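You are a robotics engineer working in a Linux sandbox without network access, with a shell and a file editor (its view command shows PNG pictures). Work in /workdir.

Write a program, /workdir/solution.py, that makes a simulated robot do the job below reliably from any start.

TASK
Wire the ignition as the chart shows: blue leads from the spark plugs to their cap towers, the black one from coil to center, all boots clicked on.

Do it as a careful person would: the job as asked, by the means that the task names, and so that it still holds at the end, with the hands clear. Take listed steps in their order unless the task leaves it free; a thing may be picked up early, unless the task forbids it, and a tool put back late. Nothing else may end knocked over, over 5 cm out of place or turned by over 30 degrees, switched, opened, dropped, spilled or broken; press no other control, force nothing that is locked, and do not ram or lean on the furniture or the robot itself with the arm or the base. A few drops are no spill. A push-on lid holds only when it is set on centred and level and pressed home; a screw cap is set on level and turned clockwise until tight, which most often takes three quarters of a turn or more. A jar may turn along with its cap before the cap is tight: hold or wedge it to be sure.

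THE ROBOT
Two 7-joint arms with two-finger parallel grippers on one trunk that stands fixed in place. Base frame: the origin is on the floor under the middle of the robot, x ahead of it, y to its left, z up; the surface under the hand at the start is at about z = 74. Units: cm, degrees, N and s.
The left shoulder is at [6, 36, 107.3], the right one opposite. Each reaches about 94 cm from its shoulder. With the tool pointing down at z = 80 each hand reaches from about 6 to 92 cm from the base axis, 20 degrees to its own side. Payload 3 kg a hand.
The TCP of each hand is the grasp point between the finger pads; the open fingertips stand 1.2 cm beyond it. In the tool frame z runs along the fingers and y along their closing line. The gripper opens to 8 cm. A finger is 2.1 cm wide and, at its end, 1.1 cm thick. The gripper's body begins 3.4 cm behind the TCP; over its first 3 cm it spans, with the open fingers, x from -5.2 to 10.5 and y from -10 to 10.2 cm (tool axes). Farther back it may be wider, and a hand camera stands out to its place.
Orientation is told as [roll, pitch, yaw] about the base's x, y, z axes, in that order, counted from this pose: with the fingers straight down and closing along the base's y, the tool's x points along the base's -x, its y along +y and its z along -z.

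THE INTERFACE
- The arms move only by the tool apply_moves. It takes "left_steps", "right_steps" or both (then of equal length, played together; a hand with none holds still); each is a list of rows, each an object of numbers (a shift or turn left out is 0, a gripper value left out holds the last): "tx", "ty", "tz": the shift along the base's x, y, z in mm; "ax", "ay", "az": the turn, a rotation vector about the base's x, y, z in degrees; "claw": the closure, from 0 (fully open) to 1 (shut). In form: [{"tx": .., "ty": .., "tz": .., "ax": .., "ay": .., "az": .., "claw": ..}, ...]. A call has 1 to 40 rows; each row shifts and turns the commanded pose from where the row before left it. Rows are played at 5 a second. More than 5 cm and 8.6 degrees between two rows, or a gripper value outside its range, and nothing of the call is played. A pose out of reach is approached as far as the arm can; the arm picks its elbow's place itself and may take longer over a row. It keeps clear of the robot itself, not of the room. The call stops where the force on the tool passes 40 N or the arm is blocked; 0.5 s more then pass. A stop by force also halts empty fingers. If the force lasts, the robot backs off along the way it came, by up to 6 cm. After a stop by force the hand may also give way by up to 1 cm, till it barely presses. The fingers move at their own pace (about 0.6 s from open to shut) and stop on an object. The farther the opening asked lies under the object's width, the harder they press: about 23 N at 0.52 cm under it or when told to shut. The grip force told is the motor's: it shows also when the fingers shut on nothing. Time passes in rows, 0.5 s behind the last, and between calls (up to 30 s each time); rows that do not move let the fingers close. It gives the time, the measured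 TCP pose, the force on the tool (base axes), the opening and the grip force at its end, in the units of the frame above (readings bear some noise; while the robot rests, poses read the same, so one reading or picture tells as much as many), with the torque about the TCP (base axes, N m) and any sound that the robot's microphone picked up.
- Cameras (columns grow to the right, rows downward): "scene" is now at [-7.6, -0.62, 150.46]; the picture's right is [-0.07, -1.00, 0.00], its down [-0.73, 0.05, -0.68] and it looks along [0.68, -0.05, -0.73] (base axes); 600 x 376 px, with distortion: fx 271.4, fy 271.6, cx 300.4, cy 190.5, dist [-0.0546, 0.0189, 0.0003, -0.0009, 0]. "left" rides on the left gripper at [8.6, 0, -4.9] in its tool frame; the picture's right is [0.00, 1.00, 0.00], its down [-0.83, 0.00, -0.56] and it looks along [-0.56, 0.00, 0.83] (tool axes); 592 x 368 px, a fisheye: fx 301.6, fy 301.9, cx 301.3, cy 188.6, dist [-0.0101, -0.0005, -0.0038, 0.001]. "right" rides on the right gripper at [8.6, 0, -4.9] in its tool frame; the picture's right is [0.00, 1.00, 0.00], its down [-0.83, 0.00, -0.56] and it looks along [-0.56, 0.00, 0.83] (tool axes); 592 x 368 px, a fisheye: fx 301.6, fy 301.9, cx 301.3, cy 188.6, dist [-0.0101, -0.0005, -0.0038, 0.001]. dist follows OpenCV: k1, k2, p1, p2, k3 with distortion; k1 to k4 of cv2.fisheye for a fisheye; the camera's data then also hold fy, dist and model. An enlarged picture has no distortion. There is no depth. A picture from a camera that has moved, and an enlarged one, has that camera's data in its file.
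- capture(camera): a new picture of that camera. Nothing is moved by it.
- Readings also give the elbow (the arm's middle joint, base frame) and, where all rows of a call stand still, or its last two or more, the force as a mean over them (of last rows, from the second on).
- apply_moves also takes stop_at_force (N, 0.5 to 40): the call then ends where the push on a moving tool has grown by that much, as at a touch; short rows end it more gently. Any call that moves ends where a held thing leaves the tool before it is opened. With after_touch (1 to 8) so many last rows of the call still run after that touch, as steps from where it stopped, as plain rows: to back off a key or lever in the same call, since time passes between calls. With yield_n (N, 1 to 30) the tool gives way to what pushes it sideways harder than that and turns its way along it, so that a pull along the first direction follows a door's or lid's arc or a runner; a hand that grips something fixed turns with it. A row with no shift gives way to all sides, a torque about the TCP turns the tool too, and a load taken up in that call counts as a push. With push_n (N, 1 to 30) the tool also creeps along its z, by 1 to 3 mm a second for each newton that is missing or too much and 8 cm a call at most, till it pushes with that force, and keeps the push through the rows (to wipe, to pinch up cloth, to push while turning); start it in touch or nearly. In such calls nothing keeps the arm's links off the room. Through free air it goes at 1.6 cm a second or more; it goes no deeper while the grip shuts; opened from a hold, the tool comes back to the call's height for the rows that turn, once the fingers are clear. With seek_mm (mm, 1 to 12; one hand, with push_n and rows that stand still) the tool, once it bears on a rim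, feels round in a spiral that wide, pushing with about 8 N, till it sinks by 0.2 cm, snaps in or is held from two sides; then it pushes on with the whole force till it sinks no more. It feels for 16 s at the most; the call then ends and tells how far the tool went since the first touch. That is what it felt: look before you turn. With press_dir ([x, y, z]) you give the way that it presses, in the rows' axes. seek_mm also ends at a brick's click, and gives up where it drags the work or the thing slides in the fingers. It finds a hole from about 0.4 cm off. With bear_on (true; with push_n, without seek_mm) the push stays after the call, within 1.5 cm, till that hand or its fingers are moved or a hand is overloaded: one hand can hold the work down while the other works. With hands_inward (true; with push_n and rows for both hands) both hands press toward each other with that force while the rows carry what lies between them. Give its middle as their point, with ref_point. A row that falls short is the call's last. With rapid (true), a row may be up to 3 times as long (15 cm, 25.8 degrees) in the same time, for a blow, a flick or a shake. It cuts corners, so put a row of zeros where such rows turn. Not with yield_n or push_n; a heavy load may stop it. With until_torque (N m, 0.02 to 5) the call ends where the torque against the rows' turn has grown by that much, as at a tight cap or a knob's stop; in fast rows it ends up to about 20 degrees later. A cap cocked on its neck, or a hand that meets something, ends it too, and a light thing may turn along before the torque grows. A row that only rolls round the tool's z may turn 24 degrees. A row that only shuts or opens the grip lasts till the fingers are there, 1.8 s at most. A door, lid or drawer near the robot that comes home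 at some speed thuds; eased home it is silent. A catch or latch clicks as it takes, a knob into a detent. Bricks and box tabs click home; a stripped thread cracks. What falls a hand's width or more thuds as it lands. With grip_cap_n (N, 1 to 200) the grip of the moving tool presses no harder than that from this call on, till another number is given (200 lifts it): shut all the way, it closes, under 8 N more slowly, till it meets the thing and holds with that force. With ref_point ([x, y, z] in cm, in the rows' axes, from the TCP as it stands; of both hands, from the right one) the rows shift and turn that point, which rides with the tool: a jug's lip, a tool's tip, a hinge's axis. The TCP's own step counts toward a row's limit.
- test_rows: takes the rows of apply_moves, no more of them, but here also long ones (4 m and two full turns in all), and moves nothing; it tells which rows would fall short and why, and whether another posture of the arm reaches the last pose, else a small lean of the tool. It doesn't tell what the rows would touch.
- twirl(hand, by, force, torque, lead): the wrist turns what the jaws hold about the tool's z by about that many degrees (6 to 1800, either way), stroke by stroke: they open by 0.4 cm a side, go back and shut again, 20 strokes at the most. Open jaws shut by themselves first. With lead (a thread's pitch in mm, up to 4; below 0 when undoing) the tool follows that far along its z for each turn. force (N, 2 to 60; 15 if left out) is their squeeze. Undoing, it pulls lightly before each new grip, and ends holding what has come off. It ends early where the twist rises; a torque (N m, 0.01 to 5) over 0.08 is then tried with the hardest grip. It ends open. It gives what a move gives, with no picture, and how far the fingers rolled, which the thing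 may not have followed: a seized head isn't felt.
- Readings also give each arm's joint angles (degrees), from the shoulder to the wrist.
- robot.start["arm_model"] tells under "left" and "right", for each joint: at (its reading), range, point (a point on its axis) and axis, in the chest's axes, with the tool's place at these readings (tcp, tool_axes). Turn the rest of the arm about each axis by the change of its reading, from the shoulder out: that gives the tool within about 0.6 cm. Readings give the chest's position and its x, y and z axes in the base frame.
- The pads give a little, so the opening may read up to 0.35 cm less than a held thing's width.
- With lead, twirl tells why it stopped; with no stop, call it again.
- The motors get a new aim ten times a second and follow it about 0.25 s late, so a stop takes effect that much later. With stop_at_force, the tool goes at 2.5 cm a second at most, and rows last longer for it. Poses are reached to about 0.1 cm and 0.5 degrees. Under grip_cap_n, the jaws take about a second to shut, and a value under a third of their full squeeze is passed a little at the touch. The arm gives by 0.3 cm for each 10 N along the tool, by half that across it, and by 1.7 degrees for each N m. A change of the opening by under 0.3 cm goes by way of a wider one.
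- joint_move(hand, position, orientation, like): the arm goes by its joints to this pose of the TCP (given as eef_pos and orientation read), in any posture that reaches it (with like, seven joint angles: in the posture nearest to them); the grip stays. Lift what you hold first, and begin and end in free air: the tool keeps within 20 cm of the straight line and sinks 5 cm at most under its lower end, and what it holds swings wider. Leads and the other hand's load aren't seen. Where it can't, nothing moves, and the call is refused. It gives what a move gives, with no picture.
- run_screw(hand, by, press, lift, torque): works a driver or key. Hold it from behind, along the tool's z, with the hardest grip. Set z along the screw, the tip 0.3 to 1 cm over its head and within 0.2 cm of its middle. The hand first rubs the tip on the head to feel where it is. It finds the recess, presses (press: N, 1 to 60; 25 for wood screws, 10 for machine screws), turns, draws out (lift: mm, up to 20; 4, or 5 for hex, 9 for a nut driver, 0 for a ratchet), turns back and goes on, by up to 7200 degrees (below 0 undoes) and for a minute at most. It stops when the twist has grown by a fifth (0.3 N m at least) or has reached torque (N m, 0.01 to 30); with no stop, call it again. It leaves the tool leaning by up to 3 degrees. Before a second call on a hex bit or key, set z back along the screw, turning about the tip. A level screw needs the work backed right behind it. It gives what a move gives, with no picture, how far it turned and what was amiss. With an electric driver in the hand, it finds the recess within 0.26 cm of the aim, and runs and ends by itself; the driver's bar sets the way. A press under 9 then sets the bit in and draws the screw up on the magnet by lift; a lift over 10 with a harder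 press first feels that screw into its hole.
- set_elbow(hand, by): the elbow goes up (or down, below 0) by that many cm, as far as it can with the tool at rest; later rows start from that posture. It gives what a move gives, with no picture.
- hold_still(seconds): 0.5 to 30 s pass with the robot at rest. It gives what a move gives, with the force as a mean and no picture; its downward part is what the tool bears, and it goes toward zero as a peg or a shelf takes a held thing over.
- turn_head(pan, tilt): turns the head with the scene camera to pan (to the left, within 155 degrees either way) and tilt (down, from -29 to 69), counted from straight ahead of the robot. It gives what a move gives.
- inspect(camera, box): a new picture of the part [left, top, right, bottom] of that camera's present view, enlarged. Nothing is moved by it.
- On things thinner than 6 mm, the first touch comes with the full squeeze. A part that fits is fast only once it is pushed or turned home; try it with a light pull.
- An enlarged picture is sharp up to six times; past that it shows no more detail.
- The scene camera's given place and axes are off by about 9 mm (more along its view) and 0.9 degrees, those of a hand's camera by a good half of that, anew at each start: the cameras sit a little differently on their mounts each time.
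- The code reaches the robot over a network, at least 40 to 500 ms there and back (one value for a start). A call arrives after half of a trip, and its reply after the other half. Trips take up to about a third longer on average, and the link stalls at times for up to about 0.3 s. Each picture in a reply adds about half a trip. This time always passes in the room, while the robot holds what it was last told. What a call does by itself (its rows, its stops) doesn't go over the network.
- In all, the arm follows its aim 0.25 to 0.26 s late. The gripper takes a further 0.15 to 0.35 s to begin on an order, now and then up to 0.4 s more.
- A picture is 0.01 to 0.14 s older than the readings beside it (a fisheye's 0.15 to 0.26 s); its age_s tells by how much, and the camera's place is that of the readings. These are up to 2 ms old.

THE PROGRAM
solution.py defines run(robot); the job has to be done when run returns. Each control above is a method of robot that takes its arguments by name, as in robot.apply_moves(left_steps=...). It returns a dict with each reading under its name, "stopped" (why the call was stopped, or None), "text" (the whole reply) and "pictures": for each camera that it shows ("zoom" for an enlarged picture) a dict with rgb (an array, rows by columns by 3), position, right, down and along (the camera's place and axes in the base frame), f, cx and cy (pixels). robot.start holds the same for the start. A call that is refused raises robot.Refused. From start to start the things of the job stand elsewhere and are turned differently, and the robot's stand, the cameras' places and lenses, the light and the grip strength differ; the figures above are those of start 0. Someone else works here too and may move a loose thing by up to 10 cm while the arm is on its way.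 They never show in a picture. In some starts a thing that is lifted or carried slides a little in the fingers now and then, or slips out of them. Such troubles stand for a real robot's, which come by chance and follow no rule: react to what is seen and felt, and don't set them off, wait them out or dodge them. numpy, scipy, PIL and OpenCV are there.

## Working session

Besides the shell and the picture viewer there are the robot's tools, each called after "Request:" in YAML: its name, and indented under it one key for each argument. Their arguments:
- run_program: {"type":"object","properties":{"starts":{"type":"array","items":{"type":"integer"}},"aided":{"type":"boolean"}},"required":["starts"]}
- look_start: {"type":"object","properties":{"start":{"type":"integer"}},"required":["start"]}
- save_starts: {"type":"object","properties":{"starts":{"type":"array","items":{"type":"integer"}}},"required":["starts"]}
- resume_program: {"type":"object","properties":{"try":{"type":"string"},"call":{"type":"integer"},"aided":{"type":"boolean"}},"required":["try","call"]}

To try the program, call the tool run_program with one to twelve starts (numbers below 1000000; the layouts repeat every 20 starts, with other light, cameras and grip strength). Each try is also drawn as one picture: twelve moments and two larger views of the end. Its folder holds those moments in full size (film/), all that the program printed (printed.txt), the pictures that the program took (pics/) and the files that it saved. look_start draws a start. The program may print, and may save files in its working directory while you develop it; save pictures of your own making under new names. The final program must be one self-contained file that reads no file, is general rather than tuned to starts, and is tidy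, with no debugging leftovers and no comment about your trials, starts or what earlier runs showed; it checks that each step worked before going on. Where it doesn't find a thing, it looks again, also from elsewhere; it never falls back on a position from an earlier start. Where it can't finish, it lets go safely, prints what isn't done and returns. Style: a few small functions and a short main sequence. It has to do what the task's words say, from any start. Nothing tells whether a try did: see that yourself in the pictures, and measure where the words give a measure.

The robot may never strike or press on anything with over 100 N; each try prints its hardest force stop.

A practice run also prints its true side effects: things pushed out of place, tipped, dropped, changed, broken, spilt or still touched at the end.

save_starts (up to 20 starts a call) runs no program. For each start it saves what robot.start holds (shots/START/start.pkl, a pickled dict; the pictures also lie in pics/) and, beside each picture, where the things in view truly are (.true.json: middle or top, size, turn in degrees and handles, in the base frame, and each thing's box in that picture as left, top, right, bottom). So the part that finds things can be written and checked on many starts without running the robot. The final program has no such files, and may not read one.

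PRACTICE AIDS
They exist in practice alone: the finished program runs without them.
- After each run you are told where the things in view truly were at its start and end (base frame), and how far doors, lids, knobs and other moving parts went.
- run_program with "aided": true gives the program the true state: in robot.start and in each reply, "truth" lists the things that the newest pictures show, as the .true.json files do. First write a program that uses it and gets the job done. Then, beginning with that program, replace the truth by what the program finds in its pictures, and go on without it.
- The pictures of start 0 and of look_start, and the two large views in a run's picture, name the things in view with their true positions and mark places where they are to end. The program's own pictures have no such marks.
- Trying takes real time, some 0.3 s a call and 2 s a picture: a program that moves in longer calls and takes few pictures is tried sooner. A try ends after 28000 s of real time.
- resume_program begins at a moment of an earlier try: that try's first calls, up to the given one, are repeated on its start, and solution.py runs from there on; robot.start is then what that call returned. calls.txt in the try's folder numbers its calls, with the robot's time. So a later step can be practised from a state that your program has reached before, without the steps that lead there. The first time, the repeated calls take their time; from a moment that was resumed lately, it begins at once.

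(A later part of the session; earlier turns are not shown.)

View /workdir/v/a.png

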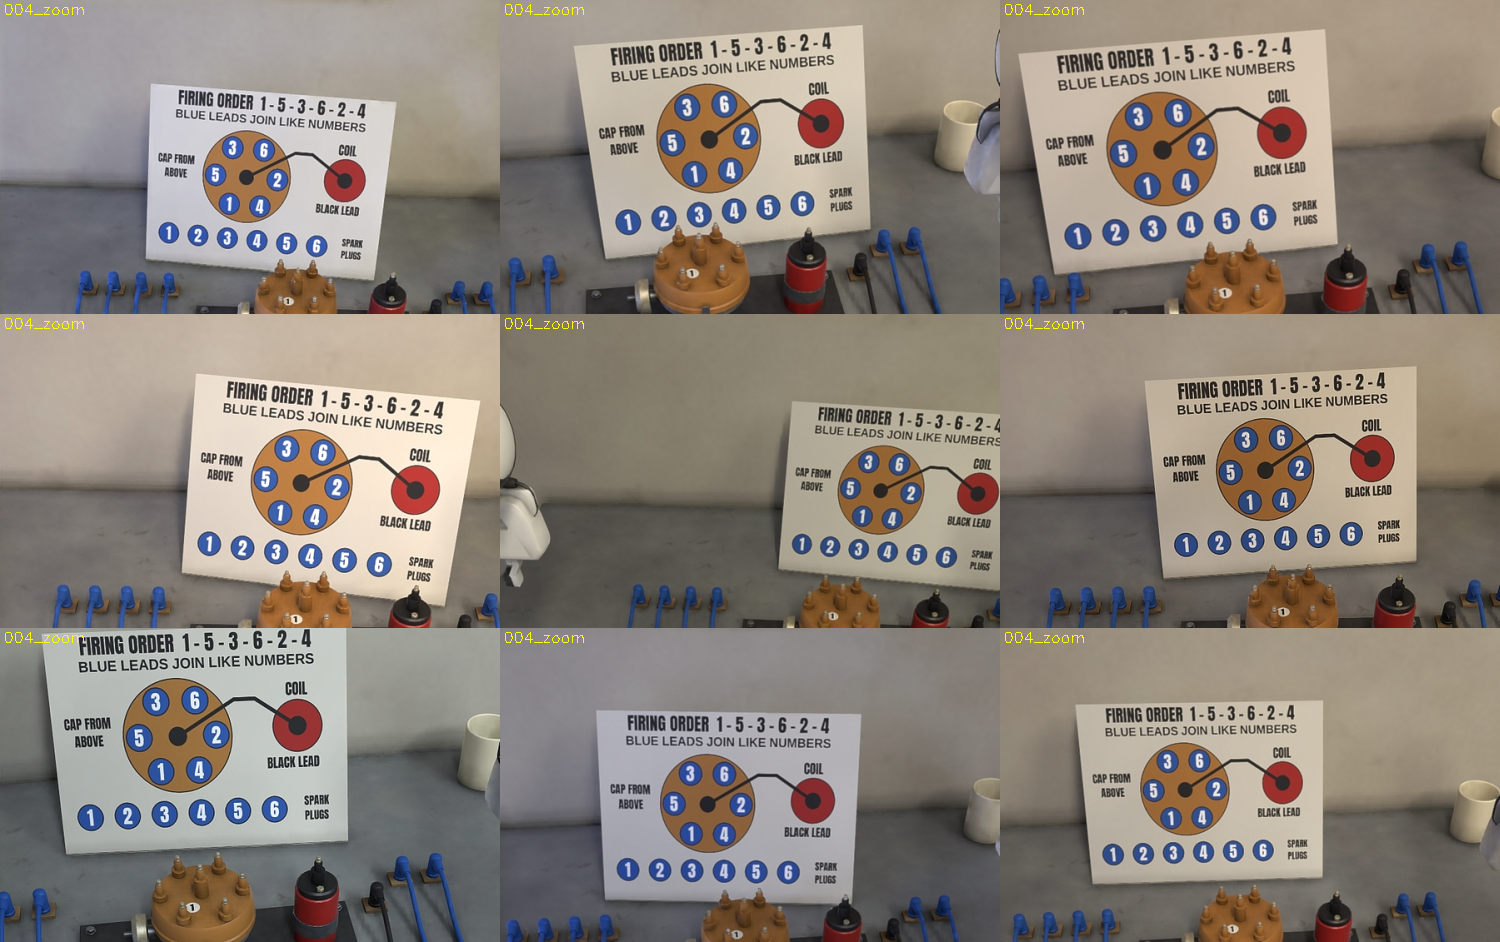

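View /workdir/runs/015_start3/film.png

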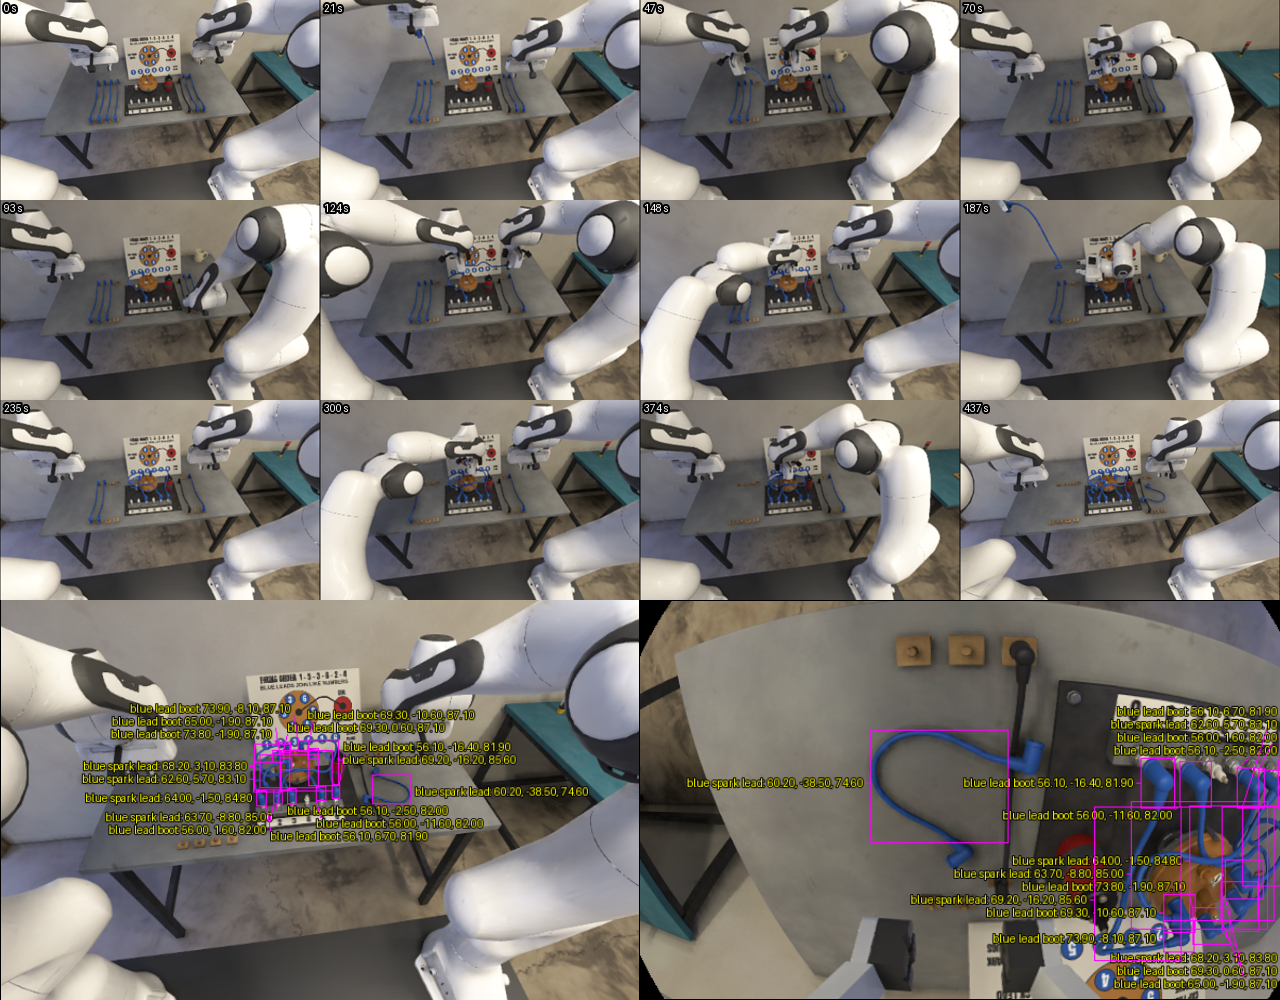

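```bash
cd /workdir && grep -l "left the tool" runs/*/out.txt runs/*/printed.txt 2>/dev/null; for r in runs/011_start3 runs/011_start7 runs/011_start9; do echo $r; cat $r/out.txt $r/printed.txt 2>/dev/null | grep -n -B3 -A2 "left the tool" | cut -c1-330 | head -24; done; sed -n 1,200p ex2.py | tail -50; cat runs/015_start3/out.txt | grep -i -E "push|grip" | head -6 | cut -c1-400
```

```text
runs/011_start3/printed.txt
runs/011_start7/printed.txt
runs/011_start9/printed.txt
runs/011_start3
10-grip 110.5 [('right', [80.98, -33.88, 76.63], [0.2, 0.2, -0.3], 1.73, [-6, 61, 11, 69, -12, 50, 6]), ('left', [46.99, -33.79, 76.59], [0.2, 0.5, 0.2], 1.71, [59, 73, 5, 47, -23, 54, 73])] []
11-    held right [-0.59 -0.01 -0.29] 179.0 1 1.73
12-    held left [ 0.6  -0.05 -0.3 ] -1.0 1 1.71
13:go 115.0 [('left', [47.83, -25.59, 87.78], [0.3, 0.9, 2.1], 1.71, [52, 43, 6, 84, -24, 44, 72]), ('right', [78.3, -33.8, 94.18], [-0.2, 1.2, 3.6], 0.0, [-9, 39, 14, 81, -10, 60, 7])] ['stopped in row 7 (right hand): the held thing left the tool; the commanded pose is now the measured one']
14:FAILED p6 stopped in row 7 (right hand): the held thing left the tool; the commanded pose is now the measured one
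15-open 120.9 [('left', [47.79, -25.63, 87.51], [-0.2, 0.8, -0.7], 3.22, [52, 44, 6, 85, -24, 44, 72]), ('right', [78.31, -33.85, 93.96], [-0.3, 0.6, 0.1], 3.19, [-9, 39, 14, 81, -10, 60, 7])] ['heard: thud']
16-LEAD p5 t5
17-grip 137.8 [('left', [81.02, 21.3, 76.64], [0.4, -0.7, -0.2], 1.73, [14, 64, -5, 63, 6, 53, 8]), ('right', [47.0, 21.27, 76.75], [0.7, 0.9, -0.8], 1.73, [33, 53, 26, 90, -53, 41, 90])] []
18-    held left [-0.58  0.04 -0.29] -179.0 1 1.73
19-    held right [ 0.69  0.   -0.41] 1.0 0 1.73
20:go 142.5 [('left', [78.37, 21.11, 94.31], [-0.3, -0.9, 2.6], 1.73, [16, 41, -6, 76, 4, 62, 9]), ('right', [47.85, 13.06, 87.61], [-0.2, 0.1, -0.3], 0.02, [20, 33, 32, 110, -47, 38, 84])] ['stopped in row 7 (right hand): the held thing left the tool; the commanded pose is now the measured one']
21:FAILED p5 stopped in row 7 (right hand): the held thing left the tool; the commanded pose is now the measured one
22-open 148.3 [('left', [78.44, 21.34, 93.94], [-0.5, 0.6, 0.6], 3.19, [16, 42, -6, 76, 4, 62, 9]), ('right', [47.85, 13.1, 87.42], [1.0, -0.4, -0.5], 3.2, [20, 33, 32, 110, -47, 38, 84])] ['heard: thud']
23-LEAD p2 t2
runs/011_start7
42-push 274.4 [('right', [47.01, -33.87, 76.73], [0.6, -0.1, 0.0], 1.73, [-54, 32, 45, 145, -65, 24, 49])] []
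43-LEAD p4 t4
44-grip 288.3 [('right', [81.04, -38.64, 76.67], [0.9, -0.3, 0.0], 1.84, [-28, 70, 42, 66, -47, 59, 17]), ('left', [46.97, -33.81, 76.68], [-0.4, -0.2, -0.3], 1.73, [60, 73, 2, 47, -19, 53, 71])] []
45:go 292.1 [('right', [78.31, -38.52, 94.27], [-0.6, 1.6, 3.6], 0.0, [-37, 51, 51, 79, -40, 67, 17]), ('left', [47.78, -25.58, 87.9], [-0.5, -0.2, 1.9], 1.73, [56, 43, 2, 84, -20, 44, 71])] ['stopped in row 7 (right hand): the held thing left the tool; the commanded pose is now the measured one']
46:FAILED p4 stopped in row 7 (right hand): the held thing left the tool; the commanded pose is now the measured one
47-open 296.7 [('left', [47.77, -25.7, 87.63], [0.2, -0.3, -0.8], 3.24, [56, 44, 2, 84, -20, 45, 71]), ('right', [78.34, -38.67, 93.96], [0.7, 0.0, -0.1], 3.21, [-37, 51, 51, 79, -40, 67, 17])] ['heard: thud']
48-LEAD c coil
runs/011_start9
46-push 304.4 [('right', [65.19, -7.39, 87.36], [0.5, 0.1, 0.1], 1.74, [-23, 54, 60, 98, -53, 61, -19])] ['heard: snap']
47-LEAD c coil
48-grip 322.7 [('right', [75.99, -29.01, 76.76], [-0.3, 0.6, 0.0], 1.77, [-23, 67, 42, 71, -39, 68, 34]), ('left', [47.01, -29.0, 76.62], [0.4, 0.6, -0.8], 1.72, [50, 61, 12, 70, -34, 44, 80])] []
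49:go 326.5 [('left', [49.22, -18.21, 89.46], [0.5, 0.9, 0.4], 1.72, [38, 34, 16, 100, -31, 40, 68]), ('right', [73.6, -29.28, 95.82], [-0.2, 0.5, 0.2], 0.0, [-30, 48, 51, 79, -30, 79, 36])] ['stopped in row 9 (right hand): the held thing left the tool; the commanded pose is now the measured one']
50:FAILED c stopped in row 9 (right hand): the held thing left the tool; the commanded pose is now the measured one
51-open 330.7 [('left', [49.08, -18.32, 89.42], [0.6, 0.3, 0.4], 3.23, [38, 34, 16, 100, -31, 40, 68]), ('right', [73.59, -29.32, 95.8], [-0.8, 1.1, 0.1], 3.22, [-30, 48, 51, 79, -30, 79, 36])] ['heard: thud']
def lead(x,far,near,P,Q):
    A,B=('left','right') if far[1]>0 else ('right','left'); sg=SIDE[A]
    far=np.r_[far,74.6]; near=np.r_[near,74.6]; black=P=='c'
    print('LEAD',P,Q)
    x.tilt={B:-15,A:12*black}; x.skew={A:-12*black}
    if black: al,be=-110,180
    else:
        side=np.sign(T[Q][1]+5); gate=T['c']+[0,20 if side>0 else -9.5,0]-T[P]
        al=np.clip(np.degrees(np.arctan2(gate[1],gate[0])),-28,28); be=105*side%360
    x.go({A:x.at(A,far,0,16),B:x.at(B,[46,near[1]-20*sg,74.6],0,16)},{B:x.at(B,near-[0,8*sg,0],0,7)})
    x.pick({A:far,B:near})
    wait=T[P]+[19,19*sg,6] if not black else T[P]+[0,-25,4]
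    wy=45*sg if not black else -45
    x.go({A:x.at(A,far+[-1,0,9],0),B:x.at(B,near,0,5)},{A:x.at(A,far+[-3,0,19],0),B:x.at(B,near+[1,-10*sg,12],0)},
         *([{A:x.at(A,far+[2,-2,20],-23),B:x.at(B,[58,-13,94],-50)}] if black else []),
         {A:x.at(A,wait+[0,0,3],wy),B:x.at(B,T[P],al,5)},{A:x.at(A,wait,wy),B:x.at(B,T[P],al,2)})
    x.push(B,P,al)
    x.go({B:x.rise(B,6)},{B:x.rise(B,12)},{B:x.home(B)})
    yaw=be-180; out=np.array([np.cos(np.radians(be)),np.sin(np.radians(be)),0])
    if black: x.go({A:x.at(A,T[Q],yaw,7)},{A:x.at(A,T[Q],yaw,3)})
    else: x.go({A:x.at(A,T[Q]+[-3,0,13],(wy+yaw)/2)},{A:x.at(A,T[Q]+out*3,yaw,9)},{A:x.at(A,T[Q],yaw,3)})
    x.push(A,Q,yaw)
    x.go({A:x.rise(A,6)},{A:([62,0,104],turn())}); x.look(A,[64,-6,84],18,'after')
    x.go({A:x.home(A)})
def hop(x,h,a,b):
    x.tilt={}; x.skew={}
    x.go({h:x.at(h,a,0,12)}); x.pick({h:a}); x.go({h:x.at(h,np.add(b,[.2,0,0]),-8,1.8)}); x.go({h:x.at(h,b,0,1.5)}); x.send('push',{h:[{'tz':-4}]*4},stop_at_force=4); x.send('open',{h:[{'claw':0.6}]}); x.go({h:x.rise(h,15)})
def survey(x):
    x.go({h:([50,40*SIDE[h],104],turn()) for h in SIDE}); x.r=x.b.hold_still(seconds=0.5); x.b.capture(camera='scene'); x.scene((230,55,360,170)); x.scene((170,120,430,250))
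    for h,sg in SIDE.items():
        x.go({h:([66,-6+30*sg,100],turn())}); x.r=x.b.hold_still(seconds=0.5); x.look(h,[66,-6+30*sg,76],0,'side')
        for p,yaw,pitch in [([62,-6,99],0,0),([60,-6,94],0,-25),([64,-6-3*sg,97],-60*sg,0),([64,-6+3*sg,97],45*sg,0)]:
            x.go({h:(p,turn(yaw,pitch))}); x.r=x.b.hold_still(seconds=0.5)
            x.look(h,[63,-7,85],16,'survey')
        x.go({h:x.home(h)})
def run(robot):
    x=Z(robot); survey(x)
    for far,near,P,Q in [((81,16.5),(47,16.5),'p3','t3'),((81,-33.8),(47,-33.8),'p6','t6'),((81,21.3),(47,21.3),'p5','t5'),((81,26.1),(47,26.1),'p2','t2'),((81,30.9),(47,30.9),'p1','t1'),((81,-38.6),(47,-33.8),'p4','t4'),((76,-29),(47,-29),'c','coil')]:
        try:
            if P=='p4': hop(x,'right',[47,-38.6,74.6],[47,-33.8,74.6])
            lead(x,far,near,P,Q)
        except RuntimeError as e:
            print('FAILED',P,e); x.r=x.b.hold_still(seconds=2)
            for h in SIDE: x.look(h,x.pos(h),0,'fail')
            x.b.capture(camera='scene')
            x.send('open',{h:[{'claw':0.6}] for h in SIDE})
            try: x.go({h:x.rise(h,6) for h in SIDE},{h:x.home(h) for h in SIDE})
            except RuntimeError as e: print('FAILED again',e); return
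            x.scene((170,120,430,250))
    x.scene()
grip 13.9 [('left', [47.03, 16.41, 76.68], [0.6, -0.2, -0.1], 1.71, [24, 23, -2, 146, -26, 4, 48])] []
grip 42.3 [('right', [58.29, 19.69, 104.49], [0.2, 0.2, 0.2], 1.74, [9, 39, 32, 98, 111, 60, -148])] []
push 59.0 [('left', [55.57, -2.66, 82.39], [-0.3, -0.7, 0.7], 1.71, [36, 33, 2, 111, -14, 33, 78])] ['heard: snap']
push 73.7 [('right', [73.82, -2.46, 87.58], [-2.9, -2.5, 13.9], 1.74, [20, 49, 6, 72, 1, 56, -81])] ['heard: snap']
grip 90.9 [('right', [47.03, -33.77, 76.75], [-0.8, -0.1, 0.1], 1.75, [3, 20, 0, 155, 0, -3, 3])] []
grip 119.0 [('left', [58.36, -29.81, 103.52], [0.0, -0.3, 0.9], 1.72, [13, 57, 46, 77, 102, 44, -149])] []
```

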